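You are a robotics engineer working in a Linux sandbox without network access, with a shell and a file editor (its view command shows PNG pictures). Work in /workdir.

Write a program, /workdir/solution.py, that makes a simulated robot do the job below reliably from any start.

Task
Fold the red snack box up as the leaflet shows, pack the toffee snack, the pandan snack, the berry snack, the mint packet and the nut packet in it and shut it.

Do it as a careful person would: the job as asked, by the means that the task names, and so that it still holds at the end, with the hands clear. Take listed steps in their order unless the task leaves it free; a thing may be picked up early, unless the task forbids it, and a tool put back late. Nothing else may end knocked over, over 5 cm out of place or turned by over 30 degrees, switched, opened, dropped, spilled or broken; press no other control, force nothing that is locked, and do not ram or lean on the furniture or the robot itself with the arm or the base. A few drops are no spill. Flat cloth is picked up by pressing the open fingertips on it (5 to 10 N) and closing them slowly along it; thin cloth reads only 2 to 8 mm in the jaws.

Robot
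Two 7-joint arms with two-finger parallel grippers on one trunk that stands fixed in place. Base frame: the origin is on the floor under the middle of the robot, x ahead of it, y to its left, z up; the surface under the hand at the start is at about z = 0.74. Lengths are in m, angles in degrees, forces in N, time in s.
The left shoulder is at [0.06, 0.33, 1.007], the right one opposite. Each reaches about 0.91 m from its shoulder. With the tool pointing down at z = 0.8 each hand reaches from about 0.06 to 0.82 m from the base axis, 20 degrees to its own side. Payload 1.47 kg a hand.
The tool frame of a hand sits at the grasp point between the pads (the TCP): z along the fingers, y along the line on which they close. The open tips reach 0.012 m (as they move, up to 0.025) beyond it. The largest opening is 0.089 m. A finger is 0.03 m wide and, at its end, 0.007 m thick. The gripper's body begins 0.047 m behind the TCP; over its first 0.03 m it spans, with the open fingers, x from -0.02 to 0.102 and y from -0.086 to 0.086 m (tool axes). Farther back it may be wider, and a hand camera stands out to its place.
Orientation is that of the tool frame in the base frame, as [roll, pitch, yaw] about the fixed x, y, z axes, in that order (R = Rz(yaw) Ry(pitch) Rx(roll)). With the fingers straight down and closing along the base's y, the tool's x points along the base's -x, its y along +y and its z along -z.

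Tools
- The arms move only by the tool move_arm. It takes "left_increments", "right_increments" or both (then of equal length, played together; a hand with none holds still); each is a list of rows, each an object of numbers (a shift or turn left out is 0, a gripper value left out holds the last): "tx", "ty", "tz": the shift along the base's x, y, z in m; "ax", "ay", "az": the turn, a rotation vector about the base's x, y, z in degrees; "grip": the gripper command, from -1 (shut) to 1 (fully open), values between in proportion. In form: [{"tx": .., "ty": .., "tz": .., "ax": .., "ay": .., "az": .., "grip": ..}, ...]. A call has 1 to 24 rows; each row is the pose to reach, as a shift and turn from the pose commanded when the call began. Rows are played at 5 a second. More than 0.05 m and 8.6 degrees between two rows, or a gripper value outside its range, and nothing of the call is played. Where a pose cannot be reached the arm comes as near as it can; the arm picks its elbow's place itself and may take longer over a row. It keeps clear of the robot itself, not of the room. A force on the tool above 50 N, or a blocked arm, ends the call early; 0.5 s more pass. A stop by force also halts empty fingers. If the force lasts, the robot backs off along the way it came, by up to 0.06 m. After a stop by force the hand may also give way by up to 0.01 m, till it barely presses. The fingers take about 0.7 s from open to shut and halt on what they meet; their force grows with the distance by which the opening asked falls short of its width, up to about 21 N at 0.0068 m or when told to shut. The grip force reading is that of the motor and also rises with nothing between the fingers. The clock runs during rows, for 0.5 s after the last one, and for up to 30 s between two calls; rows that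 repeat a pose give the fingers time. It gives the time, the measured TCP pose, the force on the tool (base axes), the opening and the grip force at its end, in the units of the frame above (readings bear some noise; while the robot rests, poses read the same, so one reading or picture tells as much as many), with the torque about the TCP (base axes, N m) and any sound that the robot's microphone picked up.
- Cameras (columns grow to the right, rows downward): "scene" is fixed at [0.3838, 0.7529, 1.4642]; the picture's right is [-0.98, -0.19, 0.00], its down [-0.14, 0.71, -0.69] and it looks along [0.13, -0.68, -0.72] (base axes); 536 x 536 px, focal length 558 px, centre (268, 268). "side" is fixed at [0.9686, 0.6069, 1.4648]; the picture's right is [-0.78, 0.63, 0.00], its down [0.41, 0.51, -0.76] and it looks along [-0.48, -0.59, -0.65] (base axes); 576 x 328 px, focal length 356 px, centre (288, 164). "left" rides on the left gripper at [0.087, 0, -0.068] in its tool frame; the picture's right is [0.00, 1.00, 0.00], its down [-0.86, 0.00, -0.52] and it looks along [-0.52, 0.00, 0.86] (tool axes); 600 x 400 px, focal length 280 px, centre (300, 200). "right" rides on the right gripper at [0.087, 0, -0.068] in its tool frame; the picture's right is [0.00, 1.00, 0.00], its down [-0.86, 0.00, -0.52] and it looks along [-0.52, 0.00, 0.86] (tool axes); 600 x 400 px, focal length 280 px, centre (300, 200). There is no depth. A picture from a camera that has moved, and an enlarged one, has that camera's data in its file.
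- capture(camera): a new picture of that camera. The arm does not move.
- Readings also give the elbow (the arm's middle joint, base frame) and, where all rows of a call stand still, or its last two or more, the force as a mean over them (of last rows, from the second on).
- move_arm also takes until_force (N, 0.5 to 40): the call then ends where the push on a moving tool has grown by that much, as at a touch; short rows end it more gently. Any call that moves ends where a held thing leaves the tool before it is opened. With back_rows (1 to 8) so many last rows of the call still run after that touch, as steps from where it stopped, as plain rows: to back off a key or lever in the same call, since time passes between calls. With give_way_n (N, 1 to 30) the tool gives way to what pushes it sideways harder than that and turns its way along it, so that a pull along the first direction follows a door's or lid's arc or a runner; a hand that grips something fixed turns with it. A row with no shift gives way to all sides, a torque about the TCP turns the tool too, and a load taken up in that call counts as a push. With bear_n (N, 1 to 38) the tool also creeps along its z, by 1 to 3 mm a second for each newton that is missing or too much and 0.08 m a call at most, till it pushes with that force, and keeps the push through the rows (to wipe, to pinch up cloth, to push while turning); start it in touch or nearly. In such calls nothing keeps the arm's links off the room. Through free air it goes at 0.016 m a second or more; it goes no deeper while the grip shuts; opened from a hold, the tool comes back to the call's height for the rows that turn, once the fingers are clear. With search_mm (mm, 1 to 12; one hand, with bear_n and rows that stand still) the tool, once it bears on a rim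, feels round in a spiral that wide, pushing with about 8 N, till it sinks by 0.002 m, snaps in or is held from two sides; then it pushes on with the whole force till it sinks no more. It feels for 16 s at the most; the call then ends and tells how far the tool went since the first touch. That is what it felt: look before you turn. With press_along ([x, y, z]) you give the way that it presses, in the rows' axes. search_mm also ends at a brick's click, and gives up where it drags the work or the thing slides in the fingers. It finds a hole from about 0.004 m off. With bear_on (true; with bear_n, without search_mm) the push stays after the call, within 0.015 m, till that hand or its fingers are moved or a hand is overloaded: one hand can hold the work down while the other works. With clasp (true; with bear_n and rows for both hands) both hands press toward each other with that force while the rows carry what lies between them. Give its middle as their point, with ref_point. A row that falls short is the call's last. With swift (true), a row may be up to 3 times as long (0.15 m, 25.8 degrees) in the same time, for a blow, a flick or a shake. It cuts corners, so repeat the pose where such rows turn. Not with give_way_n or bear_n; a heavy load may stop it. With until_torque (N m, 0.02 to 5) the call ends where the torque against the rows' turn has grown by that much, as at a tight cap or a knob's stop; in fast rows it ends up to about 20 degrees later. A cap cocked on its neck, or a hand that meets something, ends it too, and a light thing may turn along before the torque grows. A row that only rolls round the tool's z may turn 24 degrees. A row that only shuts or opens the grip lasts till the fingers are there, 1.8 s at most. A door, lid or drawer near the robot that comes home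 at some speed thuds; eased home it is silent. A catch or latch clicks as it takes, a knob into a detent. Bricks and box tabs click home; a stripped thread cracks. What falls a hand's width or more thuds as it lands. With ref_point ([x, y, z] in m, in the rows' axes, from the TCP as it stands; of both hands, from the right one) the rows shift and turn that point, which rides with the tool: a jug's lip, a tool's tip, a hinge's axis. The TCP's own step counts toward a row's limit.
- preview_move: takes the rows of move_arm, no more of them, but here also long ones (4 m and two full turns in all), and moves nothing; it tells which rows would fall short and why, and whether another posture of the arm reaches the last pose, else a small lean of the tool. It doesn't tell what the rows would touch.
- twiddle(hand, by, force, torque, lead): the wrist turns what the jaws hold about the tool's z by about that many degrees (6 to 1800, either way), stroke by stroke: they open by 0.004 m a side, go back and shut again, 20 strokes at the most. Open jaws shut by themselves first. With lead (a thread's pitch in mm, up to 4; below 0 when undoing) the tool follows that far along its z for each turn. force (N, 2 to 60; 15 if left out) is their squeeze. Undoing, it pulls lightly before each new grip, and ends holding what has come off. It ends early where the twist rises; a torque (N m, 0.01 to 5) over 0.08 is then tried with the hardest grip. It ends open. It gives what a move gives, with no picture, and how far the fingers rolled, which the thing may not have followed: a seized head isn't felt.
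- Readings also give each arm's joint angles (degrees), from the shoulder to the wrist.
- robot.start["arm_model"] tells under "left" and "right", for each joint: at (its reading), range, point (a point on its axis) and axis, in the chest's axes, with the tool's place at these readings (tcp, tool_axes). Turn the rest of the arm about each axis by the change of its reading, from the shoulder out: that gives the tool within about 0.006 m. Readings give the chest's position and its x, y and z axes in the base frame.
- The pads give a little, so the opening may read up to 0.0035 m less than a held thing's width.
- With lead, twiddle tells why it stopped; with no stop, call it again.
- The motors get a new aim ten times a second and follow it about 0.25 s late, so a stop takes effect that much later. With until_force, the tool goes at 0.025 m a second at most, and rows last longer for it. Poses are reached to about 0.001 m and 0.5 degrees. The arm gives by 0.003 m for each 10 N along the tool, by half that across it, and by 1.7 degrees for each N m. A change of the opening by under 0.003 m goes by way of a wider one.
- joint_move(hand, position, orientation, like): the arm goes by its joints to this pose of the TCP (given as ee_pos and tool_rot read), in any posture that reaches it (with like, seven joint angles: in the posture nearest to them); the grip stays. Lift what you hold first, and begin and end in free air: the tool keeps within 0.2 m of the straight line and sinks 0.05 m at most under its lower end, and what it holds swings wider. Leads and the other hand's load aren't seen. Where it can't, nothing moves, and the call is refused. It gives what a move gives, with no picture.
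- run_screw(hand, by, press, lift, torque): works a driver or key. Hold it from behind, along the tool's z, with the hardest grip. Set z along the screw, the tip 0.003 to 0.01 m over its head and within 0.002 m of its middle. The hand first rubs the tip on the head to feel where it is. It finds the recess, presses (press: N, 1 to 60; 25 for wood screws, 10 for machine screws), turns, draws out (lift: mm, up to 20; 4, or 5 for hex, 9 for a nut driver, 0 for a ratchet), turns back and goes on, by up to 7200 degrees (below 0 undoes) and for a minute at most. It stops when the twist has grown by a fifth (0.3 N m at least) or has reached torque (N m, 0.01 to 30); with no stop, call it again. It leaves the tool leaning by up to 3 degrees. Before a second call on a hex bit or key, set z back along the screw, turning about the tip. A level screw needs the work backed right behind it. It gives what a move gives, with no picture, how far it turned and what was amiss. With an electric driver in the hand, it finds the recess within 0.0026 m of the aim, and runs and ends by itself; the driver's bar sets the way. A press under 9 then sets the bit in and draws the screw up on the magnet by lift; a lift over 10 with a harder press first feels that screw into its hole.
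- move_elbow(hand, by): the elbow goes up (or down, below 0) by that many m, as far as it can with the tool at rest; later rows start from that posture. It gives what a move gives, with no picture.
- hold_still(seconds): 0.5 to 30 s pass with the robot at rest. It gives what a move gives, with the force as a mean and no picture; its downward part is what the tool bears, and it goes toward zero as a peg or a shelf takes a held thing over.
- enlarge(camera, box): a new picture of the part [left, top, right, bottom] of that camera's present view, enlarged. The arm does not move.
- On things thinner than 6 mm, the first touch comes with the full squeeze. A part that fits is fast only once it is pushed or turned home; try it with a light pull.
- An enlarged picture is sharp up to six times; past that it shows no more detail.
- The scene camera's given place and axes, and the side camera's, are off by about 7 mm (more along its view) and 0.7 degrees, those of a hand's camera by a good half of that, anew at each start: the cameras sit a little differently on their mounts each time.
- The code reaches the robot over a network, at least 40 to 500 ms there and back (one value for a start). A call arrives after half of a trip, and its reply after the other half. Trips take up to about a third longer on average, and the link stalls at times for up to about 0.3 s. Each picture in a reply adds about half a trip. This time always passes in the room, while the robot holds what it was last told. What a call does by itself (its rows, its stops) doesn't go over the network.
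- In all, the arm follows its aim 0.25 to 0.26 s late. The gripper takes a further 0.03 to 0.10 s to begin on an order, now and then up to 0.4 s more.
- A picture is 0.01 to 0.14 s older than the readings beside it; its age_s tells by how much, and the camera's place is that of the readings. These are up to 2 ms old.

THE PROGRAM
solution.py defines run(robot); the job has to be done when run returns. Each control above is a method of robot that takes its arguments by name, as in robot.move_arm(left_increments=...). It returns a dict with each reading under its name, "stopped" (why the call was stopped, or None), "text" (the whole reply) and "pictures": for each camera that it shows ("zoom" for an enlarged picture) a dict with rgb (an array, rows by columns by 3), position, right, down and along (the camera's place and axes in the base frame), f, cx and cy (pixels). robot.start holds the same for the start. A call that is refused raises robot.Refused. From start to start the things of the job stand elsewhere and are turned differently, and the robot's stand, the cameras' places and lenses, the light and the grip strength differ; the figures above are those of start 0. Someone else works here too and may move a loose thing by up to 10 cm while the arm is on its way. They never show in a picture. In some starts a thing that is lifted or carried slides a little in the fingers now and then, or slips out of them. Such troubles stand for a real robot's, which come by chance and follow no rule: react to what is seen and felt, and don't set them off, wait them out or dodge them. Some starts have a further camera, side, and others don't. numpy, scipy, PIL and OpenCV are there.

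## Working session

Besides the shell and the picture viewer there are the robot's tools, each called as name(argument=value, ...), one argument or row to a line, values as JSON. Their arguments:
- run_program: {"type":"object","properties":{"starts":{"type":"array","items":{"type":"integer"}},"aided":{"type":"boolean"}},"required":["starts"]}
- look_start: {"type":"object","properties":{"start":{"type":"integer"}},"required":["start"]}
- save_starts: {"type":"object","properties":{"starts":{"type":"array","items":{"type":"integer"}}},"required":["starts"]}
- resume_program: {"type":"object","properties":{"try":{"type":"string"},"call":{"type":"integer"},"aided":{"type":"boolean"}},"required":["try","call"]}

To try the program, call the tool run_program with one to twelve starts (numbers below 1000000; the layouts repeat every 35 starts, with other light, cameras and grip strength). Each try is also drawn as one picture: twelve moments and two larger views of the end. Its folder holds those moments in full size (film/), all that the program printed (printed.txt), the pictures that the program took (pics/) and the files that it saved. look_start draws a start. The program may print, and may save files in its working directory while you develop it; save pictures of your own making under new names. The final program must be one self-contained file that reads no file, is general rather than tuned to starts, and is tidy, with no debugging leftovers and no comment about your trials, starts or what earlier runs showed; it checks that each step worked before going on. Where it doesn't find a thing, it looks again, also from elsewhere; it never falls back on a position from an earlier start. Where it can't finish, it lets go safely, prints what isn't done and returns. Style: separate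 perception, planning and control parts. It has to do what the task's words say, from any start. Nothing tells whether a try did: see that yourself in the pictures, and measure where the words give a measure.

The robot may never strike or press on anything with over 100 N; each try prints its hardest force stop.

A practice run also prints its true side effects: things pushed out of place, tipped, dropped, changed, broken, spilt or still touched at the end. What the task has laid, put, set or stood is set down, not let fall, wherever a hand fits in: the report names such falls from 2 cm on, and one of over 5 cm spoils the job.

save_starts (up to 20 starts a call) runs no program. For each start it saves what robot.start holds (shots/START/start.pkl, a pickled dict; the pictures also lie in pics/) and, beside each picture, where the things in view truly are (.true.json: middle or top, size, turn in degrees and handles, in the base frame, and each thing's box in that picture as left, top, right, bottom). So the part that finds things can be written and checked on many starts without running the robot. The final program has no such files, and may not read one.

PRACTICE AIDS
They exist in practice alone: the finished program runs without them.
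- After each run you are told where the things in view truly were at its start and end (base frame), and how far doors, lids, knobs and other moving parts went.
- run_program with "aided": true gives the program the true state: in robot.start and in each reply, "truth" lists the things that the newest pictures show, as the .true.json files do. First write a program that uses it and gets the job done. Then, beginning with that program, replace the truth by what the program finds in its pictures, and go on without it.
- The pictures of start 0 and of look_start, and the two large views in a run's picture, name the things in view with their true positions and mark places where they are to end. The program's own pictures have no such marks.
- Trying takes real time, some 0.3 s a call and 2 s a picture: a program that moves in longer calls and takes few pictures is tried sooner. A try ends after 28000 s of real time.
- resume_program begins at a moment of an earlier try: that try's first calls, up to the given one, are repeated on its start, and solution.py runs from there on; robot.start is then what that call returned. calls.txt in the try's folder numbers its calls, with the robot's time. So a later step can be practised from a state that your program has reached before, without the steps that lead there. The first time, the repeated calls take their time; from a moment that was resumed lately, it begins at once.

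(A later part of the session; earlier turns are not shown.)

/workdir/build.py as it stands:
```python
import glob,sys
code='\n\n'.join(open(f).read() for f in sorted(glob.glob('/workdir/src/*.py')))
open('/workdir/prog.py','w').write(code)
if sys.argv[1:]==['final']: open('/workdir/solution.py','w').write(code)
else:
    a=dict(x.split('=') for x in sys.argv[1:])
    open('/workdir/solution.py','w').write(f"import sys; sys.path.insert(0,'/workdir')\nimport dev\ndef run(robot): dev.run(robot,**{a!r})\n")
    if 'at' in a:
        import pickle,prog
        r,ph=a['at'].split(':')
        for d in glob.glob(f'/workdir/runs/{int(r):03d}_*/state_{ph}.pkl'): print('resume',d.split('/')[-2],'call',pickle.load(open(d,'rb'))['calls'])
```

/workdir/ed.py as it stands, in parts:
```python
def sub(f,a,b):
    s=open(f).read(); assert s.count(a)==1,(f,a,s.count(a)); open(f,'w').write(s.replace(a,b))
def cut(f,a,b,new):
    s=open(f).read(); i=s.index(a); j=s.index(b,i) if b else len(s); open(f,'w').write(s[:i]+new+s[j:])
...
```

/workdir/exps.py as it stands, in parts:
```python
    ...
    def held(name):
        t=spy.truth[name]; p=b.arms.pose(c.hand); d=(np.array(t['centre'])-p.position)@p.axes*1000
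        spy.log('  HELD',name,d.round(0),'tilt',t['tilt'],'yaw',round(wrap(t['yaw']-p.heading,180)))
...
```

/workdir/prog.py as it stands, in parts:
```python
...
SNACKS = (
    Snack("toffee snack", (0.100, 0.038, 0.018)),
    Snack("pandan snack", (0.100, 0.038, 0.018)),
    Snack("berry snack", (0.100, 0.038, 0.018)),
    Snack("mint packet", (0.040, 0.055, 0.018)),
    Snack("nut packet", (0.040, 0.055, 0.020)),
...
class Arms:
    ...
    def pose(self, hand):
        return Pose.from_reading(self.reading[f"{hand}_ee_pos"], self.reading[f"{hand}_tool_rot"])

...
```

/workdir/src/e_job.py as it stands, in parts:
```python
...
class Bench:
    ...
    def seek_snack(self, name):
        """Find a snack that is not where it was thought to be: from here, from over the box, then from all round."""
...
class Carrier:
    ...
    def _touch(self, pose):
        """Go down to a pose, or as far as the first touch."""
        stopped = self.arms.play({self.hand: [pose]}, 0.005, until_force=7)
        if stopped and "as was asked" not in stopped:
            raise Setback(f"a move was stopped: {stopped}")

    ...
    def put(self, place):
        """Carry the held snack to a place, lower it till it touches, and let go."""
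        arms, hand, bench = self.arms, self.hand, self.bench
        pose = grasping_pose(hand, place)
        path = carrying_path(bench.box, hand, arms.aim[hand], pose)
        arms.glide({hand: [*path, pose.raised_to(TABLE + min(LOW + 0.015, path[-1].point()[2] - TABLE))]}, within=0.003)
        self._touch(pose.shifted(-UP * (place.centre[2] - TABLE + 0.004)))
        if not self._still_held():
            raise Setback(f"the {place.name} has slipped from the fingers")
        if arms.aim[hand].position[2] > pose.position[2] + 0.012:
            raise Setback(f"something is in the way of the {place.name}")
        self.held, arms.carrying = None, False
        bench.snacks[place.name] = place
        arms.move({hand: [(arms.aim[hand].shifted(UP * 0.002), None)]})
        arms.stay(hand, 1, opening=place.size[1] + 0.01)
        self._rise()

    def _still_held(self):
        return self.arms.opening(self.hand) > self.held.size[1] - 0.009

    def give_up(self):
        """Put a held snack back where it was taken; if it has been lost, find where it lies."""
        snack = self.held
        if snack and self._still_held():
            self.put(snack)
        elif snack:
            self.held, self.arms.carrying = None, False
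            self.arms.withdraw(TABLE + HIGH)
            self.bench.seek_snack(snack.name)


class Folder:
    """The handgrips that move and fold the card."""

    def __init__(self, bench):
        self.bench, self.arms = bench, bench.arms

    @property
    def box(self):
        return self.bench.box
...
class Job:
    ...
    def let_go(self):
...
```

```bash
cd /workdir && sed -n 330,620p src/e_job.py; cat dev.py; cat exps.py | tail -80
```

```text
            if arms.force(hand) @ self.box.way(0, 1) < 1:
                raise Setback("the finger has lost the inner wall")
        else:
            arms.glide({hand: [locking_pose(self.box, -45, 128, 0), locking_pose(self.box, -45, 71, 0)]})
        arms.move({hand: [locking_pose(self.box, -59, 71, 0)]})
        again = (56, 60, 64, 68)
        locked = any(self._press_home(hand, *manner) for manner in ((7, 14, ()), (10, 19, again), (10, 23, again)))
        arms.move({hand: [locking_pose(self.box, *where) for where in ((-58, 65, 3), (-45, 68, 0), (-45, 128, 0))]}, 0.01)
        arms.unpress(holder)
        if not locked:
            raise Setback("the tabs do not click home")

    def _hoist(self, hand, crease, push):
        """Raise a long panel: by friction till it stands off the table by itself, then with a deeper hold."""
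        arms = self.arms
        if self.box.folds["front wall"] < 12:
            crease = self._meet_edge(hand, crease)
            arms.move_by_turns(hand, hoisting_path(crease, arc_angles(crease, 0, 45), 0.002, push), 6)
            arms.wait(1.5)
            if np.linalg.norm(arms.force(hand)) < 2:
                raise Setback("the front wall has slipped off the finger")
            arms.move({hand: [*hoisting_path(crease, steps(45, 33, 3), 0.002, 0.002),
                              crease.finger(crease.length + 0.01, crease.length * sin(30))]}, 0.02)
        arms.move({hand: [crease.finger(crease.length + 0.01, 0.01)]}, 0.02)
        path = hoisting_path(crease, arc_angles(crease, math.degrees(0.019 / crease.length), 80), 0.016, 0.0025)
        arms.move({hand: [path[0].shifted(crease.out * 0.008), path[0]]}, 0.004)
        arms.move_by_turns(hand, path, 6)

    def _press_home(self, hand, lean, push, rising):
        """Keep the inner wall pushed against the ears and press the wall top down; tell whether the tabs click."""
        arms, box = self.arms, self.box
        clicks, y = arms.clicks, -68
        for z in (*rising, 61, 54, *range(48, 22, -3)):
            arms.move({hand: [locking_pose(box, y, z, lean)]}, 0.003)
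            force = arms.force(hand)
            if force[2] > 35 or (force[2] > 29 and arms.clicks > clicks):
                break
            y -= np.clip((push - force @ box.way(0, 1)) / 2, -2, 4)
        return arms.clicks > clicks

    # -- the back wall and the lid --

    def tip_tray(self):
        """Fold the back wall's crease by holding that wall down and tipping the tray up against it."""
        arms, hand, holder = self.arms, self.box.front_hand, self.box.lid_hand
        self._hold(holder, Pose.at(self.box.place(0, 107, 6.7), self.box.heading(1, 0), self.box.way(0, 1) * 35), 22,
                   tray_crease(self.box).finger(0.175, CLEAR, 8))
        crease, first = tray_crease(self.box), self.box.folds["back wall"]
        path = tipping_path(crease, [first, first + 1, first + 2.5, *steps(first + 2.5, 86, 3)], 0.006)
        arms.glide({hand: [path[0].shifted(crease.out * 0.014)]}, within=0.002)
        arms.move({hand: path[:1]}, 0.002)
        arms.move({hand: path})
        arms.wait(5)
        arms.move({hand: tipping_path(crease, [86, *steps(86, 38, 6)], 0.006) + tipping_path(crease, [42], -0.03)})
        arms.glide({hand: [arms.aim[hand].raised_to(TABLE + 0.2)]})
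        arms.unpress(holder, 0.005)
        arms.glide({holder: [arms.aim[holder].shifted(self.box.way(0, 0.1, 0.1))]})

    def stand_up(self):
        """Ease the tipped tray down till it falls to its base, which raises the lid."""
        arms, box, hand = self.arms, self.box, self.box.front_hand
        above, inside, ahead = (Pose.at(box.place(0, y, z), box.heading(0, -1)) for y, z in ((75, 205), (75, 100), (-50, 95)))
        self.bench.park(box.lid_hand)
        arms.glide({hand: [(above, 0.0), inside]}, 0.015)
        arms.move({hand: [ahead]}, 0.005)
        arms.wait(1)

    def shut(self):
        """Rear the back wall, tip the lid over, guide its flap in with the other hand and press it down."""
        arms, box = self.arms, self.box
        hand, holder = box.lid_hand, box.front_hand
        path = rearing_lid_path(box, min(38, box.folds["back wall"])) + shutting_path(box, 90, 150)
        on_front = Pose.at(box.place(0, -83, 54.5), box.heading(0, -1), box.way(0, -1) * 20)
        self._take_up({holder: on_front.shifted(UP * 0.003), hand: path[0].shifted(box.way(0, 0.03))})
        arms.press(holder, 12)
        arms.move_by_turns(hand, path, 4)
        arms.unpress(holder, 0.01)
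        arms.glide({holder: [tucking_pose(box, -110, 75)]})
        arms.move({hand: shutting_path(box, 150, 160)}, 0.005)
        arms.move({holder: [tucking_pose(box, y, z) for y, z in ((-85, 68), (-75, 65), (-66, 64))]}, 0.004)
        arms.move({hand: shutting_path(box, 160, 166)}, 0.003)
        arms.move({holder: [tucking_pose(box, -110, 75)]}, 0.006)
        arms.glide({holder: [tucking_pose(box, -150, 110)]})
        for first in (166, 172, 177, 180, 183):
            arms.move({hand: shutting_path(box, first, first + 4)}, 0.003)
            if arms.force(hand)[2] > 6:
                break
        arms.wait(2)
        arms.unpress(hand, 0.016)

    def push_back(self, way):
        """Push the shut box away from the table's edge."""
        box, hand = self.box, self.box.lid_hand
        start, end = (Pose.at(box.place(x, 0, 25), box.heading(-1, 0), part=BACK_CORNER) for x in (-110, -93 + way / MM))
        self.bench.park(other(hand))
        self.arms.travel({hand: start}, clearing_height(box), 0.0)
        self.arms.move({hand: [end, end.shifted(box.way(-0.01, 0))]}, 0.005)


class Job:
    """The steps of the job in the leaflet's order. Each is tried till a look shows that it has worked."""

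    def __init__(self, robot):
        self.bench = Bench(robot)
        self.carrier = Carrier(self.bench)
        self.folder = Folder(self.bench)
        self.goal = None

    def plan(self):
        return [
            ("find the things", self.bench.survey),
            ("bring the blank to the table's edge", self.lay_out),
            *((f"fold the {bend.panel} up", partial(self.fold_panel, bend)) for bend in SIDES),
            *((f"fold the {end} ears in", partial(self.fold_ears, end)) for end in EAR_OVERBEND),
            ("fold and lock the front wall", self.fold_front),
            ("fold the back wall up", self.fold_back_wall),
            *((f"fold the lid's {bend.panel} in", partial(self.fold_panel, bend)) for bend in LID_PANELS),
            ("stand the tray on its base", self.stand_tray),
            *((f"pack the {snack.name}", partial(self.pack, snack.name)) for snack in SNACKS),
            ("shut the lid", self.shut_lid),
            ("leave the box wholly on the table", self.tidy_up),
        ]

    def succeeds(self, action, *arguments):
        """Run an action; after a setback, get the hands free and clear again."""
        try:
            action(*arguments)
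            return True
        except Setback as setback:
            print(f"Setback: {setback}.")
            self.let_go()
            return False

    def let_go(self):
        for _ in range(ATTEMPTS):
            try:
                self.carrier.give_up()
                self.bench.arms.withdraw(TABLE + HIGH)
                return
            except Setback as setback:
                print(f"While letting go: {setback}.")

    @staticmethod
    def attempts(failure, count=ATTEMPTS):
        yield from range(count)
        raise Hopeless(failure)

    # -- making room --

    def lay_out(self):
        self.goal = working_place(self.bench.box, self.bench.edge, self.bench.snacks.values())
        self.arrange(slack=0.0)

    def arrange(self, slack=0.01):
        """See to it that the box lies at the working place, with no snack in the way."""
        bench = self.bench
        for _ in self.attempts("the box cannot be brought to the table's edge", 16):
            bench.note_snacks(0.6, moved=0.025)
            strays = [snack for snack in bench.snacks.values() if in_the_way(snack, bench.box, self.goal, 0.008)]
            if strays:
                for snack in strays:
                    self.succeeds(self.set_aside, snack.name)
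                bench.inspect()
            elif not box_in_place(bench.box, self.goal, bench.edge, slack):
                self.succeeds(self.folder.drag, self.goal)
                bench.inspect()
            else:
                return

    def set_aside(self, name):
        bench, carrier = self.bench, self.carrier
        carrier.pick(name)
        places = spare_places(carrier.hand, carrier.held, busy_areas(bench.box, self.goal), bench.others(name), bench.edge)
        place = next((place for place in places if bench.eyes.is_bare(ground_needed(place, bench.edge))), None)
        if not place:
            raise Hopeless(f"there is no room to set the {name} aside")
        carrier.put(place)
        bench.eyes.look(carrier.hand)
        if not bench.locate_snack(place):
            bench.seek_snack(name)

    # -- folding --

    def fold_panel(self, bend):
        bench = self.bench
        for _ in self.attempts(f"the {bend.panel} does not stay up"):
            self.arrange()
            self.succeeds(self.folder.bend, bend, 5 * (bench.box.folds[bend.panel] > 45))
            bench.inspect(moved=[bend.panel])
            if bench.box.folds[bend.panel] > bend.least:
                return

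    def fold_ears(self, end):
        bench = self.bench
        ears = [f"near {end} ear", f"far {end} ear"]
        for attempt in self.attempts(f"the {end} ears do not stay in"):
            self.arrange()
            self.succeeds(self.folder.turn_ears, end, 5 * attempt)
            bench.inspect(moved=[*ears, "near side", "far side"])
            if all(bench.box.folds[ear] > EAR_LEAST for ear in ears):
                return

    def fold_front(self):
        bench = self.bench
        for attempt in self.attempts("the front wall does not lock"):
            self.arrange()
            clicks = bench.arms.clicks
            self.succeeds(self.folder.lock_front, 0.0007 * attempt)
            if bench.arms.clicks > clicks:
                bench.inspect([bench.box.folded(LOCKED_FRONT)], ["front wall"])
                if bench.box.folds["front wall"] > 77:
                    bench.box = bench.box.folded(LOCKED_FRONT)
                    return
            unlocked = [bench.box.folded({"wall top": top, "inner wall": inner}) for top, inner in ((0, 0), (35, 50), (65, 105))]
            bench.inspect(unlocked, ["front wall", "inner wall"])

    def fold_back_wall(self):
        bench = self.bench
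        for _ in self.attempts("the back wall does not stay folded"):
            self.arrange()
            self.succeeds(self.folder.tip_tray)
            bench.inspect([replace(bench.box, tipped=tipped) for tipped in (True, False)], ["back wall"])
            if bench.box.folds["back wall"] > 26:
                return

    def stand_tray(self):
        bench = self.bench
        for _ in self.attempts("the tray does not stand"):
            self.succeeds(self.folder.stand_up)
            bench.inspect([replace(bench.box, tipped=tipped) for tipped in (False, True)], ["back wall"])
            if not bench.box.tipped:
                return

    # -- packing and shutting --

    def pack(self, name):
        bench = self.bench
        for attempt in self.attempts(f"the {name} does not get into the tray", 6):
            if self.succeeds(self.put_in_tray, name):
                break
            bench.inspect()
            if attempt > 2 and is_stowed(bench.box, bench.snacks[name]):
                break
        bench.packed.append(name)

    def put_in_tray(self, name):
        bench, carrier = self.bench, self.carrier
        carrier.pick(name)
        place = packing_place(bench.box, carrier.held, bench.others(name))
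        carrier.put(place)
        bench.glance(carrier.hand)
        seen = bench.locate_snack(place)
        if not seen or not is_stowed(bench.box, seen):
            raise Setback(f"the {name} does not lie well in the tray")

    def shut_lid(self):
        bench = self.bench
        bench.inspect(moved=["back wall"])
        for _ in self.attempts("the lid does not stay shut"):
            self.succeeds(self.folder.shut)
            ajar = [bench.box.folded({"back wall": angle}) for angle in (40, 55, 70)]
            bench.inspect([bench.box.folded(SHUT_LID), *ajar], ["lid"])
            if bench.box.folds["back wall"] + bench.box.folds["lid"] > 173:
                return

    def tidy_up(self):
        bench = self.bench
        for _ in self.attempts("the box still overhangs the table's edge"):
            overhang = bench.edge - min(bench.box.place(-93, y)[0] for y in (-83, 83))
            if overhang < 0:
                return
            self.succeeds(self.folder.push_back, overhang + 0.02)
            bench.inspect()


def run(robot):
    job = Job(robot)
    plan = job.plan()
    try:
        while plan:
            plan[0][1]()
            print(f"Done: {plan.pop(0)[0]}.")
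    except Hopeless as reason:
        job.let_go()
        print(f"Given up, since {reason}. Not done: {'; '.join(title for title, _ in plan)}.")
import re,sys,time,pickle,glob,json,traceback,numpy as np,importlib
import prog; importlib.reload(prog)
from prog import *
EDGE={0.32:(0,1,5,6,14,17,21,25,28),0.37:(3,9,10,18,30,32,34),0.418:(2,7,13,15,20,22,23,24,26,27,29,31,33),0.465:(4,8,11,16,19),0.51:(12,)}
AB={'left side':'ls','right side':'rs','left front ear':'lfe','right front ear':'rfe','left back ear':'lbe','right back ear':'rbe','front wall':'F','wall top':'T','inner wall':'I','back wall':'B','lid':'L','left lid wing':'lw','right lid wing':'rw','lid flap':'fl'}
class Spy:
    def __init__(s,robot):
        s.r=robot; s.start=robot.start; s.Refused=robot.Refused; s.calls=0; s.watch=(); s.truth={}; s.job=None; s.shown={}; s.f=open('trace.txt','w'); s.tf=open('truth.jsonl','w'); s.take(robot.start); s.last=robot.start
    def take(s,r):
        for t in r.get('truth') or []: s.truth[t['name'].replace('red snack box ','')]=t
    def log(s,*a): print(*a,file=s.f,flush=True)
    def __getattr__(s,name):
        def call(**kw):
            r=getattr(s.r,name)(**kw); s.calls+=1; s.take(r)
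            who='.'.join([f.name for f in traceback.extract_stack() if f.filename.endswith('prog.py') and f.name not in('play','move','run','<lambda>')][-3:])
            line=f'{s.calls} {who}'
            if 'left_ee_pos' in r:
                s.last=r; line+=f" t{r['t']:.0f}"
                for h in HANDS:
                    f=np.array(r[h+'_wrist_force'])
                    if h+'_increments' in kw or np.linalg.norm(f)>2:
                        p=Pose.from_reading(r[h+'_ee_pos'],r[h+'_tool_rot']); w=r[h+'_grip_width']; q=p.point(vec(0,0,tip_length(w)))
                        b=s.job.box
                        if b is not None: q=b.coordinates(q); f=np.array([f@b.way(*a) for a in np.eye(3)])
                        else: q=q*1000
                        line+=f" {h[0].upper()}({q[0]:.0f},{q[1]:.0f},{q[2]:.1f})"+(f"w{w*1000:.0f}" if w>0.001 else '')+(f"f({f[0]:.1f},{f[1]:.1f},{f[2]:.1f})" if np.linalg.norm(f)>1.5 else '')
                for h in HANDS:
                    q=r[h+'_joint angles']
                    if h+'_increments' in kw and (abs(q[2])>50 or abs(q[6])>165 or q[3]>172): line+=f' {h[0]}q{[round(x) for x in q]}'.replace(', ',',')
                if r['stopped']: line+=' STOP '+r['stopped'][:80]
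                for k in r:
                    if 'sound' in k or 'heard' in k: line+=f' {k}={r[k]}'
                for k in('click','thud','crack'):
                    if k in r['text']: line+=' *'+k
            else:
                line+=f' {name} {kw.get("camera")}'; print(json.dumps([s.calls,r.get('truth')]),file=s.tf,flush=True)
            for t in r.get('truth') or []:
                n=t['name'].replace('red snack box ','')
                if 'now' in t and (abs(t['now']-s.shown.get(n,0))>1.5 or AB[n] in s.watch and 'left_ee_pos' in r): s.shown[n]=t['now']; line+=f" {AB[n]}={t['now']:.0f}"
                if 'snack box' not in t['name'] and 'centre' in t:
                    v=np.array(t['centre'])
                    if np.abs(v-s.shown.get(n,v)).max()>0.003 and ('left_ee_pos' not in r or s.watch): line+=f" {n.split()[0]}{t['centre']}{t['yaw']:.0f}/{t['tilt']}"; s.shown[n]=v
                    s.shown.setdefault(n,v)
                if n=='red snack box':
                    v=np.array(t['centre']+[t['yaw']/300,t['tilt']/300])
                    if np.abs(v-s.shown.get(n,0)).max()>0.0015: s.shown[n]=v; line+=f" box{t['centre']}{t['yaw']:.0f}/{t['tilt']}"
            for l in r['text'].split('\n'):
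                if 'stops so far' not in l and 'allow a turn' not in l and 'raise_elbows' not in who and not l.startswith('stopped') and not re.match(r'(t|left_[a-z_ ]*|right_[a-z_ ]*|chest[a-z ]*):',l) and l.strip() and 'left_ee_pos' in r: line+=' | '+l[:200]
            s.log(line); return r
        return call
KEYS='survey layout nside fside fears bears front back nwing fwing flap stand p0 p1 p2 p3 p4 shut tidy'.split()
def true_box(T):
    t=T['red snack box']; side=1 if abs(t['yaw'])<90 else -1
    yaw=wrap(t['yaw'],180); c=vec(*t['centre'][:2],0.74); tipped=t['tilt']>5
    if tipped and 'back wall' in T:
        b=T['back wall']; yaw=wrap(azimuth(b['axis']),180); c=vec(*b['pivot'][:2],0.74)-level(yaw+90)*side*0.0815
    n,f=('left','right')[::side]; F=dict.fromkeys(PANELS,0.0)
    for k in PANELS:
        tn={'flap':'lid flap'}.get(k,k.replace('wing','lid wing').replace('near',n).replace('far',f))
        if tn in T and 'now' in T[tn]: F[k]=T[tn]['now']
    return Box(c,yaw,side,F,tipped)
def watch(spy,job):
    eyes=job.bench.eyes; fb=eyes.find_box; fs=eyes.find_snack; ff=eyes._fit; shares=[]
    def _fit(*a):
        r=ff(*a); shares.append(f'{r.seen}/{r.missing}'); return r
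    def find_box(guesses,moved=(),**kw):
        shares.clear(); t0=time.process_time(); b=fb(guesses,moved,**kw); line=f'  box {" ".join(shares)} {time.process_time()-t0:.1f}s'
        if b is None: line+=' NONE'
        else:
            line+=f' at({b.centre[0]:.3f},{b.centre[1]:.3f},{b.yaw:.1f}){"T" if b.tipped else ""}'
            if 'red snack box' in spy.truth and spy.aided:
                t=true_box(spy.truth); d=t.coordinates(b.centre); line+=f' err({d[0]:.1f},{d[1]:.1f},{b.yaw-t.yaw:.1f})'
                bad=max(abs(d[0]),abs(d[1]))>3 or abs(b.yaw-t.yaw)>1.5 or t.tipped!=b.tipped or any(abs(b.folds[n]-t.folds[n])>7 for n in moved)
                line+=''.join(f' {n}={b.folds[n]:.0f}/{t.folds[n]:.0f}' for n in moved)+' BAD'*bool(bad)
            else: line+=''.join(f' {n}={b.folds[n]:.0f}' for n in moved)
        spy.log(line); return b
    def find_snack(snack,span=0.15):
        k=fs(snack,span); line=f'  snack {snack.name} '+('NONE' if k is None else f'({k.centre[0]:.3f},{k.centre[1]:.3f},{k.yaw:.0f})')
        if k is not None and spy.aided and snack.name in spy.truth:
            t=spy.truth[snack.name]; d=(k.centre[:2]-t['centre'][:2])*1000; a=wrap(k.yaw-t['yaw'],180)
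            line+=f' err({d[0]:.1f},{d[1]:.1f},{a:.0f})'+' BAD'*bool(np.abs(d).max()>5 or abs(a)>6)
        spy.log(line); return k
    eyes.find_box=find_box; eyes.find_snack=find_snack; eyes._fit=_fit
    prog.print=lambda *a: spy.log('PRINT',*a)
def run(robot,at=None,to=None,first=None,exp=None):
    import os
    spy=Spy(robot); spy.aided=bool(robot.start.get('truth')); start=os.getcwd().split('start')[-1].split('_')[0]; ph=list(KEYS)
    if at:
        r,p=at.split(':'); d=glob.glob(f'/workdir/runs/{int(r):03d}_start{start}')[0]; st=pickle.load(open(d+f'/state_{p}.pkl','rb'))
        spy.start={**robot.start,'pictures':pickle.load(open(f'/workdir/shots/0/start.pkl','rb'))['pictures']}
        if 'left_ee_pos' not in spy.start: spy.start.update(st['reading'])
    job=Job(spy); spy.job=job.bench; bench=job.bench; watch(spy,job)
    if at:
        bench.__dict__.update(st['bench']); bench.packed=bench.packed if isinstance(bench.packed,list) else [k.name for k in SNACKS[:bench.packed]]; job.goal=st['goal']; bench.arms.aim=st['aim']; bench.arms.reading=st['reading']; bench.eyes.__dict__.update(st['eyes'])
        bench.eyes.table_views=pickle.load(open(st['table'],'rb')); table=st['table']; bench.eyes.views=[]
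        spy.calls=st['calls']; spy.truth={**st['truth'],**spy.truth}; spy.shown=st['shown']
        ph=ph[ph.index(first):] if first else ph[ph.index(p)+1:]
    plan=dict(zip(KEYS,job.plan()))
    try:
        for p in ph if not exp or to else []:
            plan[p][1]()
            spy.log('==',p,' '.join(f"{AB[n]}={t['now']:.0f}" for n,t in spy.truth.items() if 'now' in t and abs(t['now'])>3))
            if p=='survey':
                table=os.getcwd()+'/table.pkl'; pickle.dump(bench.eyes.table_views,open(table,'wb')); layout=int(start)%35
                spy.log('  edge',round(bench.edge,3),[e for e in EDGE if layout in EDGE[e]][0],{n:(k.centre[:2].round(3).tolist(),round(k.yaw)) for n,k in bench.snacks.items()})
            rd={k:v for k,v in bench.arms.reading.items() if k!='pictures'}
            pickle.dump(dict(bench={k:v for k,v in bench.__dict__.items() if k not in('arms','eyes')},goal=job.goal,aim=bench.arms.aim,reading=rd,calls=spy.calls,truth=spy.truth,shown=spy.shown,
                             table=table,eyes=dict(mounts=bench.eyes.mounts,wood=bench.eyes.wood)),open(f'state_{p}.pkl','wb'))
            if p==to: break
        if exp:
            import exps; importlib.reload(exps); getattr(exps,exp)(job,spy)
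    except (Hopeless,Setback) as e:
        print('GIVEN UP',repr(e)); spy.log('SETBACK given up',repr(e)); job.let_go()
    except Exception: spy.log('SETBACK crash',traceback.format_exc()); print(traceback.format_exc()[-600:])
from prog import *
def carry(job,spy):
    b,c=job.bench,job.carrier; spy.watch=['x']
    def once(name):
        c.pick(name); k=c.held; a=b.arms
        far=grasping_pose(c.hand,replace(k,centre=vec(b.edge+.12,SIDE[c.hand]*.25,TABLE),yaw=90)).raised_to(TABLE+CLEAR)
        for _ in range(2):
            a.travel({c.hand:far},TABLE+CLEAR); b.eyes.look(c.hand); held(name)
            c.bring_over(k); 
        b.eyes.look(c.hand); held(name); c.set_down(k); spy.log('  lies',c.lies_at(k))
    def held(name):
        t=spy.truth[name]; p=b.arms.pose(c.hand); d=(np.array(t['centre'])-p.position)@p.axes*1000
        spy.log('  HELD',name,d.round(0),'tilt',t['tilt'],'yaw',round(wrap(t['yaw']-p.heading,180)))
    for name in('berry snack','nut packet','pandan snack'):
        job.succeeds(once,name)
```

```bash
cd /workdir && grep -h -o "STOP .*" runs/06[0-2]_*/trace.txt | sed 's/[0-9.]\+/N/g' | cut -c1-110 | sort | uniq -c | sort -rn | head; ls runs | tail -20; cat runs/061_start6/calls.txt | sed -n 300,312p | cut -c1-260; cat sm.py; nproc
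```

```text
     11 STOP stopped in row N (right hand): the held thing left the tool; the commanded pose 
     11 STOP stopped in row N (left hand): the held thing left the tool; the commanded pose i
      3 STOP stopped in row N (left hand): the force on the tool changed by as much as was as nut[N, N, N]N/N
      2 STOP stopped in row N (right hand): the force on the tool changed by as much as was 
      2 STOP stopped in row N (left hand): the force on the tool passed its limit at N N (th box[N, -N, N]N/N I=N rs=N
      2 STOP stopped in row N (left hand): the force on the tool passed its limit at N N (th box[N, -N, N]N/N I=N T=N 
      2 STOP stopped in row N (left hand): the force on the tool passed its limit at N N (th box[N, -N, N]-N/N I=N T=N
      1 STOP stopped in row N (right hand): the held thing left the tool; the commanded pose pandan[N, -N, N]N/N
      1 STOP stopped in row N (right hand): the held thing left the tool; the commanded pose berry[N, -N, N]N/N
      1 STOP stopped in row N (right hand): the held thing left the tool; the commanded pose  | stops so far: N, the h
060_start17
060_start30
060_start5
060_start7
061_start10
061_start12
061_start21
061_start24
061_start6
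061_start8
062_start101
062_start102
062_start103
062_start104
062_start105
062_start106
062_start107
062_start108
062_start109
062_start110
300 582.0 s move_arm
301 582.3 s capture
302 582.7 s capture
303 583.1 s capture
304 587.0 s move_arm
305 591.4 s move_arm
306 596.9 s move_arm
307 598.1 s move_arm
308 599.9 s hold_still
309 604.0 s move_arm
310 605.0 s move_arm
311 605.2 s capture
312 605.6 s capture
import sys,glob,re
n=sys.argv[1] if len(sys.argv)>1 else sorted(glob.glob('/workdir/runs/*_start*'))[-1].split('/')[-1][:3]
for d in sorted(glob.glob(f'/workdir/runs/{int(n):03d}_*')):
    L=open(d+'/trace.txt').read().splitlines(); out=[]; call=0; ph=[]; last=0
    for i,l in enumerate(L):
        m=re.match(r'\d+',l)
        if m: call=int(m.group())
        if l.startswith('=='): ph.append(f"{l.split()[1]}{call-last}"); last=call
        elif 'SETBACK' in l or 'PRINT' in l or 'BAD' in l or 'NONE' in l or ('STOP' in l and 'held thing' not in l) or 'out of reach' in l or ('heard' in l and 'click' not in l):
            out.append(f'   {call} '+re.sub(r'^\d+ ','',re.sub(r' [LR]\([^)]*\)(w\d+)?| (left|right)q\[[^]]*\]','',l)).strip()[:190])
    print('#',d.split('/')[-1],' '.join(ph)); print('\n'.join(out[:25])) if out else 0
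    q=[l.split()[0] for l in L if re.search(r'(left|right)q\[',l)]
    if q: print('  posture flags at calls',q[0],'..',q[-1],len(q))
2
```

```bash
cd /workdir && cat > /tmp/e6.py <<'EOF'
from ed import *
sub(E,'''if stopped and "as was asked" not in stopped:''','''if stopped and "changed by as much" not in stopped:''')
EOF
cat ed.py; cp /tmp/e6.py . && python e6.py && rm e6.py; python build.py at=61:stand to=p4; python -c "import prog"
```

```text
def sub(f,a,b):
    s=open(f).read(); assert s.count(a)==1,(f,a,s.count(a)); open(f,'w').write(s.replace(a,b))
def cut(f,a,b,new):
    s=open(f).read(); i=s.index(a); j=s.index(b,i) if b else len(s); open(f,'w').write(s[:i]+new+s[j:])
A,B,C,D,E=['/workdir/src/'+x for x in('a_common.py','b_perception.py','c_planning.py','d_control.py','e_job.py')]
resume 061_start6 call 313
resume 061_start10 call 306
resume 061_start21 call 309
resume 061_start24 call 313
resume 061_start12 call 395
resume 061_start8 call 318
```

```bash
cd /workdir && cat > e6.py <<'EOF'
from ed import *
sub(E,'''        if arms.aim[hand].position[2] > pose.position[2] + 0.012:
            raise Setback''','''        if arms.aim[hand].position[2] > pose.position[2] + 0.012 and place is not self.held:
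            raise Setback''')
cut(E,'    def give_up(self):','class Folder','''    def give_up(self):
        """Put a held snack back where it was taken; one that has slipped out counts as lost."""
        if self.held and self._still_held():
            self.put(self.held)
        elif self.held:
            del self.bench.snacks[self.held.name]
            self.held, self.arms.carrying = None, False


''')
sub(E,'''            self.let_go()
            return False
''','''            self.let_go()
            for snack in SNACKS:
                if snack.name not in self.bench.snacks:
                    self.bench.seek_snack(snack.name)
            return False
''')
sub(E,'''    except Hopeless as reason:
        job.let_go()''','''    except (Hopeless, Setback) as reason:
        job.let_go()''')
EOF
python e6.py && rm e6.py; python build.py; python -c "import prog"
```

```text
(no output)
```

run_program(
  starts=[9,14,15,19,20,22,23,25,26,32,103,106],
  aided=true,
)

```text
start 9: the program ran to its end; ended at 861 s after 425 calls; force stops 1, the hardest at 50 N; side effects: none; picture: runs/063_start9/film.png
truly, at the start (base frame, m): red snack box middle [0.527, -0.016, 0.741], turned 12.0 degrees; toffee snack middle [0.435, -0.295, 0.749], turned 105.0 degrees; red snack box inside top [0.526, -0.015, 0.743], turned 12.0 degrees; pandan snack middle [0.52, -0.296, 0.749], turned 99.0 degrees; berry snack middle [0.642, -0.282, 0.749], turned 7.0 degrees; mint packet middle [0.509, 0.445, 0.749], turned -160.0 degrees; nut packet middle [0.674, 0.316, 0.75], turned 68.0 degrees; red snack box left lid wing middle [0.376, 0.17, 0.741], turned to 0.0 degrees (shut 90.0, open 0.0); red snack box lid middle [0.481, 0.19, 0.741],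 turned to 0.0 degrees (shut 90.0, open 0.0); red snack box lid flap middle [0.46, 0.286, 0.741], turned to 0.0 degrees (shut 90.0, open 0.0); red snack box back wall middle [0.504, 0.089, 0.741], turned to -0.0 degrees (shut 90.0, open 0.0); red snack box left back ear middle [0.388, 0.063, 0.741], turned to 0.0 degrees (shut 90.0, open 0.0); red snack box left front ear middle [0.435, -0.147, 0.741], turned to -0.0 degrees (shut 90.0, open 0.0); red snack box right lid wing middle [0.586, 0.216, 0.741], turned to 0.0 degrees (shut 90.0, open 0.0); red snack box left side middle [0.411, -0.042, 0.741], turned to 0.0 degrees (shut 90.0, open 0.0); red snack box wall top middle [0.556, -0.151, 0.741], turned to -0.0 degrees (shut 90.0, open 0.0)
truly, at the end (base frame, m): red snack box middle [0.484, -0.029, 0.741], turned 2.0 degrees; toffee snack middle [0.52, -0.017, 0.752], turned -88.0 degrees; red snack box inside top [0.484, -0.027, 0.743], turned 2.0 degrees; pandan snack middle [0.449, -0.023, 0.752], turned -88.0 degrees; berry snack middle [0.519, -0.019, 0.77], turned 92.0 degrees; mint packet middle [0.453, -0.046, 0.77], turned 92.0 degrees; nut packet middle [0.451, 0.0, 0.771], turned -89.0 degrees; red snack box wall top middle [0.487, -0.107, 0.795], turned to 80.2 degrees (shut 90.0, open 0.0); red snack box lid middle [0.484, -0.023, 0.791], turned to 93.3 degrees (shut 90.0, open 0.0); red snack box inner wall middle [0.487, -0.103, 0.77], turned to 98.9 degrees (shut 90.0, open 0.0); red snack box front wall middle [0.487, -0.11, 0.768], turned to 89.6 degrees (shut 90.0, open 0.0); red snack box lid flap middle [0.486, -0.099, 0.766], turned to 86.7 degrees (shut 90.0, open 0.0); red snack box left front ear middle [0.424, -0.109, 0.768], turned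 to 89.6 degrees (shut 90.0, open 0.0); red snack box right front ear middle [0.549, -0.105, 0.768], turned to 89.6 degrees (shut 90.0, open 0.0); red snack box right lid wing middle [0.568, -0.023, 0.771], turned to 97.7 degrees (shut 90.0, open 0.0); red snack box left lid wing middle [0.398, -0.028, 0.771], turned to 93.5 degrees (shut 90.0, open 0.0)
truly, parts that move: red snack box left lid wing turns from 90 (shut) to 0 (open) degrees: 0 at the start, 0 to 160.2 on the way, 93.5 at the end; red snack box lid turns from 90 (shut) to 0 (open) degrees: 0 at the start, -0.2 to 93.3 on the way, 93.3 at the end; red snack box lid flap turns from 90 (shut) to 0 (open) degrees: 0 at the start, 0 to 130.3 on the way, 86.7 at the end; red snack box back wall turns from 90 (shut) to 0 (open) degrees: -0 at the start, -0.1 to 89.3 on the way, 89.1 at the end; red snack box left back ear turns from 90 (shut) to 0 (open) degrees: 0 at the start, -16.1 to 145.9 on the way, 84.4 at the end; red snack box left front ear turns from 90 (shut) to 0 (open) degrees: -0 at the start, -16.1 to 136.5 on the way, 89.6 at the end; red snack box right lid wing turns from 90 (shut) to 0 (open) degrees: 0 at the start, 0 to 167.6 on the way, 97.7 at the end; red snack box left side turns from 90 (shut) to 0 (open) degrees: 0 at the start, 0 to 142 on the way, 89.6 at the end

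start 14: the program ran to its end; ended at 520 s after 294 calls; force stops 1, the hardest at 50 N; side effects: none; picture: runs/063_start14/film.png
truly, at the start (base frame, m): red snack box middle [0.503, -0.019, 0.741], turned 22.0 degrees; toffee snack middle [0.394, -0.289, 0.749], turned 81.0 degrees; red snack box inside top [0.502, -0.017, 0.743], turned 22.0 degrees; pandan snack middle [0.533, -0.32, 0.749], turned -46.0 degrees; berry snack middle [0.655, -0.219, 0.749], turned -158.0 degrees; mint packet middle [0.532, 0.394, 0.749], turned -10.0 degrees; nut packet middle [0.637, 0.387, 0.75], turned 87.0 degrees; red snack box lid middle [0.423, 0.177, 0.741], turned to -0.0 degrees (shut 90.0, open 0.0); red snack box back wall middle [0.462, 0.081, 0.741], turned to -0.0 degrees (shut 90.0, open 0.0); red snack box right lid wing middle [0.521, 0.22, 0.741], turned to 0.0 degrees (shut 90.0, open 0.0); red snack box left lid wing middle [0.322, 0.139, 0.741], turned to 0.0 degrees (shut 90.0, open 0.0); red snack box right back ear middle [0.571, 0.125, 0.741], turned to 0.0 degrees (shut 90.0, open 0.0); red snack box left back ear middle [0.353, 0.036, 0.741], turned to 0.0 degrees (shut 90.0, open 0.0); red snack box lid flap middle [0.386, 0.268, 0.741], turned to 0.0 degrees (shut 90.0, open 0.0); red snack box left front ear middle [0.434, -0.163, 0.741], turned to -0.0 degrees (shut 90.0, open 0.0); red snack box inner wall middle [0.566, -0.174, 0.741], turned to -0.0 degrees (shut 90.0, open 0.0)
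truly, at the end (base frame, m): red snack box middle [0.425, -0.028, 0.741], turned 1.0 degrees; toffee snack middle [0.402, -0.4, 0.749], turned -1.0 degrees; red snack box inside top [0.425, -0.026, 0.743], turned 1.0 degrees; pandan snack middle [0.533, -0.32, 0.749], turned -46.0 degrees; berry snack middle [0.655, -0.219, 0.749], turned -158.0 degrees; mint packet middle [0.532, 0.394, 0.749], turned -10.0 degrees; nut packet middle [0.637, 0.387, 0.75], turned 87.0 degrees; red snack box inner wall middle [0.427, -0.132, 0.81], turned to 53.8 degrees (shut 90.0, open 0.0); red snack box wall top middle [0.428, -0.145, 0.785], turned to 19.7 degrees (shut 90.0, open 0.0); red snack box right front ear middle [0.492, -0.109, 0.771], turned to 82.3 degrees (shut 90.0, open 0.0); red snack box front wall middle [0.427, -0.127, 0.762], turned to 49.8 degrees (shut 90.0, open 0.0); red snack box left front ear middle [0.362, -0.111, 0.771], turned to 82.3 degrees (shut 90.0, open 0.0); red snack box lid middle [0.421, 0.183, 0.741], turned to -0.0 degrees (shut 90.0, open 0.0); red snack box right side middle [0.519, -0.026, 0.768], turned to 84.2 degrees (shut 90.0, open 0.0); red snack box left side middle [0.331, -0.03, 0.768], turned to 84.1 degrees (shut 90.0, open 0.0); red snack box lid flap middle [0.419, 0.282, 0.742], turned to 0.1 degrees (shut 90.0, open 0.0)
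truly, parts that move: red snack box lid turns from 90 (shut) to 0 (open) degrees: -0 at the start, -0.1 to 0.1 on the way, -0 at the end; red snack box back wall turns from 90 (shut) to 0 (open) degrees: -0 at the start, -0.2 to 0.3 on the way, 0 at the end; red snack box right lid wing turns from 90 (shut) to 0 (open) degrees: 0 at the start, 0 to 0.2 on the way, 0.2 at the end; red snack box left lid wing turns from 90 (shut) to 0 (open) degrees: 0 at the start, 0 to 0.1 on the way, 0.1 at the end; red snack box right back ear turns from 90 (shut) to 0 (open) degrees: 0 at the start, -30.7 to 142.8 on the way, 81.1 at the end; red snack box left back ear turns from 90 (shut) to 0 (open) degrees: 0 at the start, -32.3 to 144.3 on the way, 81.6 at the end; red snack box lid flap turns from 90 (shut) to 0 (open) degrees: 0 at the start, 0 to 0.1 on the way, 0.1 at the end; red snack box left front ear turns from 90 (shut) to 0 (open) degrees: -0 at the start, -32.4 to 139.1 on the way, 82.3 at the end
GIVEN UP Hopeless('the front wall does not lock')

start 15: the program ran to its end; ended at 861 s after 450 calls; force stops 1, the hardest at 50 N; side effects: none; picture: runs/063_start15/film.png
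truly, at the start (base frame, m): red snack box middle [0.624, 0.059, 0.741], turned 4.0 degrees; toffee snack middle [0.556, -0.233, 0.749], turned -136.0 degrees; red snack box inside top [0.624, 0.061, 0.743], turned 4.0 degrees; pandan snack middle [0.529, -0.359, 0.749], turned -149.0 degrees; berry snack middle [0.767, -0.29, 0.749], turned -48.0 degrees; mint packet middle [0.471, 0.376, 0.749], turned -80.0 degrees; nut packet middle [0.792, 0.469, 0.75], turned -11.0 degrees; red snack box left lid wing middle [0.501, 0.265, 0.741], turned to 0.0 degrees (shut 90.0, open 0.0); red snack box left back ear middle [0.498, 0.158, 0.741], turned to 0.0 degrees (shut 90.0, open 0.0); red snack box lid middle [0.608, 0.27, 0.741], turned to 0.0 degrees (shut 90.0, open 0.0); red snack box back wall middle [0.616, 0.167, 0.741], turned to -0.0 degrees (shut 90.0, open 0.0); red snack box left side middle [0.506, 0.05, 0.741], turned to 0.0 degrees (shut 90.0, open 0.0); red snack box lid flap middle [0.601, 0.368, 0.741], turned to 0.0 degrees (shut 90.0, open 0.0); red snack box right lid wing middle [0.715, 0.281, 0.741], turned to 0.0 degrees (shut 90.0, open 0.0); red snack box left front ear middle [0.514, -0.057, 0.741], turned to -0.0 degrees (shut 90.0, open 0.0); red snack box right back ear middle [0.734, 0.175, 0.741], turned to 0.0 degrees (shut 90.0, open 0.0)
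truly, at the end (base frame, m): red snack box middle [0.538, -0.125, 0.741], turned -2.0 degrees; toffee snack middle [0.573, -0.115, 0.752], turned 88.0 degrees; red snack box inside top [0.538, -0.123, 0.743], turned -2.0 degrees; pandan snack middle [0.506, -0.117, 0.752], turned -92.0 degrees; berry snack middle [0.573, -0.116, 0.77], turned 89.0 degrees; mint packet middle [0.505, -0.137, 0.77], turned -92.0 degrees; nut packet middle [0.507, -0.09, 0.771], turned -92.0 degrees; red snack box wall top middle [0.536, -0.204, 0.795], turned to 78.6 degrees (shut 90.0, open 0.0); red snack box lid middle [0.538, -0.118, 0.795], turned to 91.8 degrees (shut 90.0, open 0.0); red snack box left front ear middle [0.473, -0.202, 0.768], turned to 89.6 degrees (shut 90.0, open 0.0); red snack box lid flap middle [0.536, -0.195, 0.774], turned to 87.9 degrees (shut 90.0, open 0.0); red snack box inner wall middle [0.536, -0.2, 0.77], turned to 100.5 degrees (shut 90.0, open 0.0); red snack box front wall middle [0.536, -0.207, 0.768], turned to 89.6 degrees (shut 90.0, open 0.0); red snack box left lid wing middle [0.452, -0.119, 0.775], turned to 93.1 degrees (shut 90.0, open 0.0); red snack box left side middle [0.446, -0.123, 0.768], turned to 89.5 degrees (shut 90.0, open 0.0); red snack box right front ear middle [0.598, -0.205, 0.768], turned to 89.6 degrees (shut 90.0, open 0.0)
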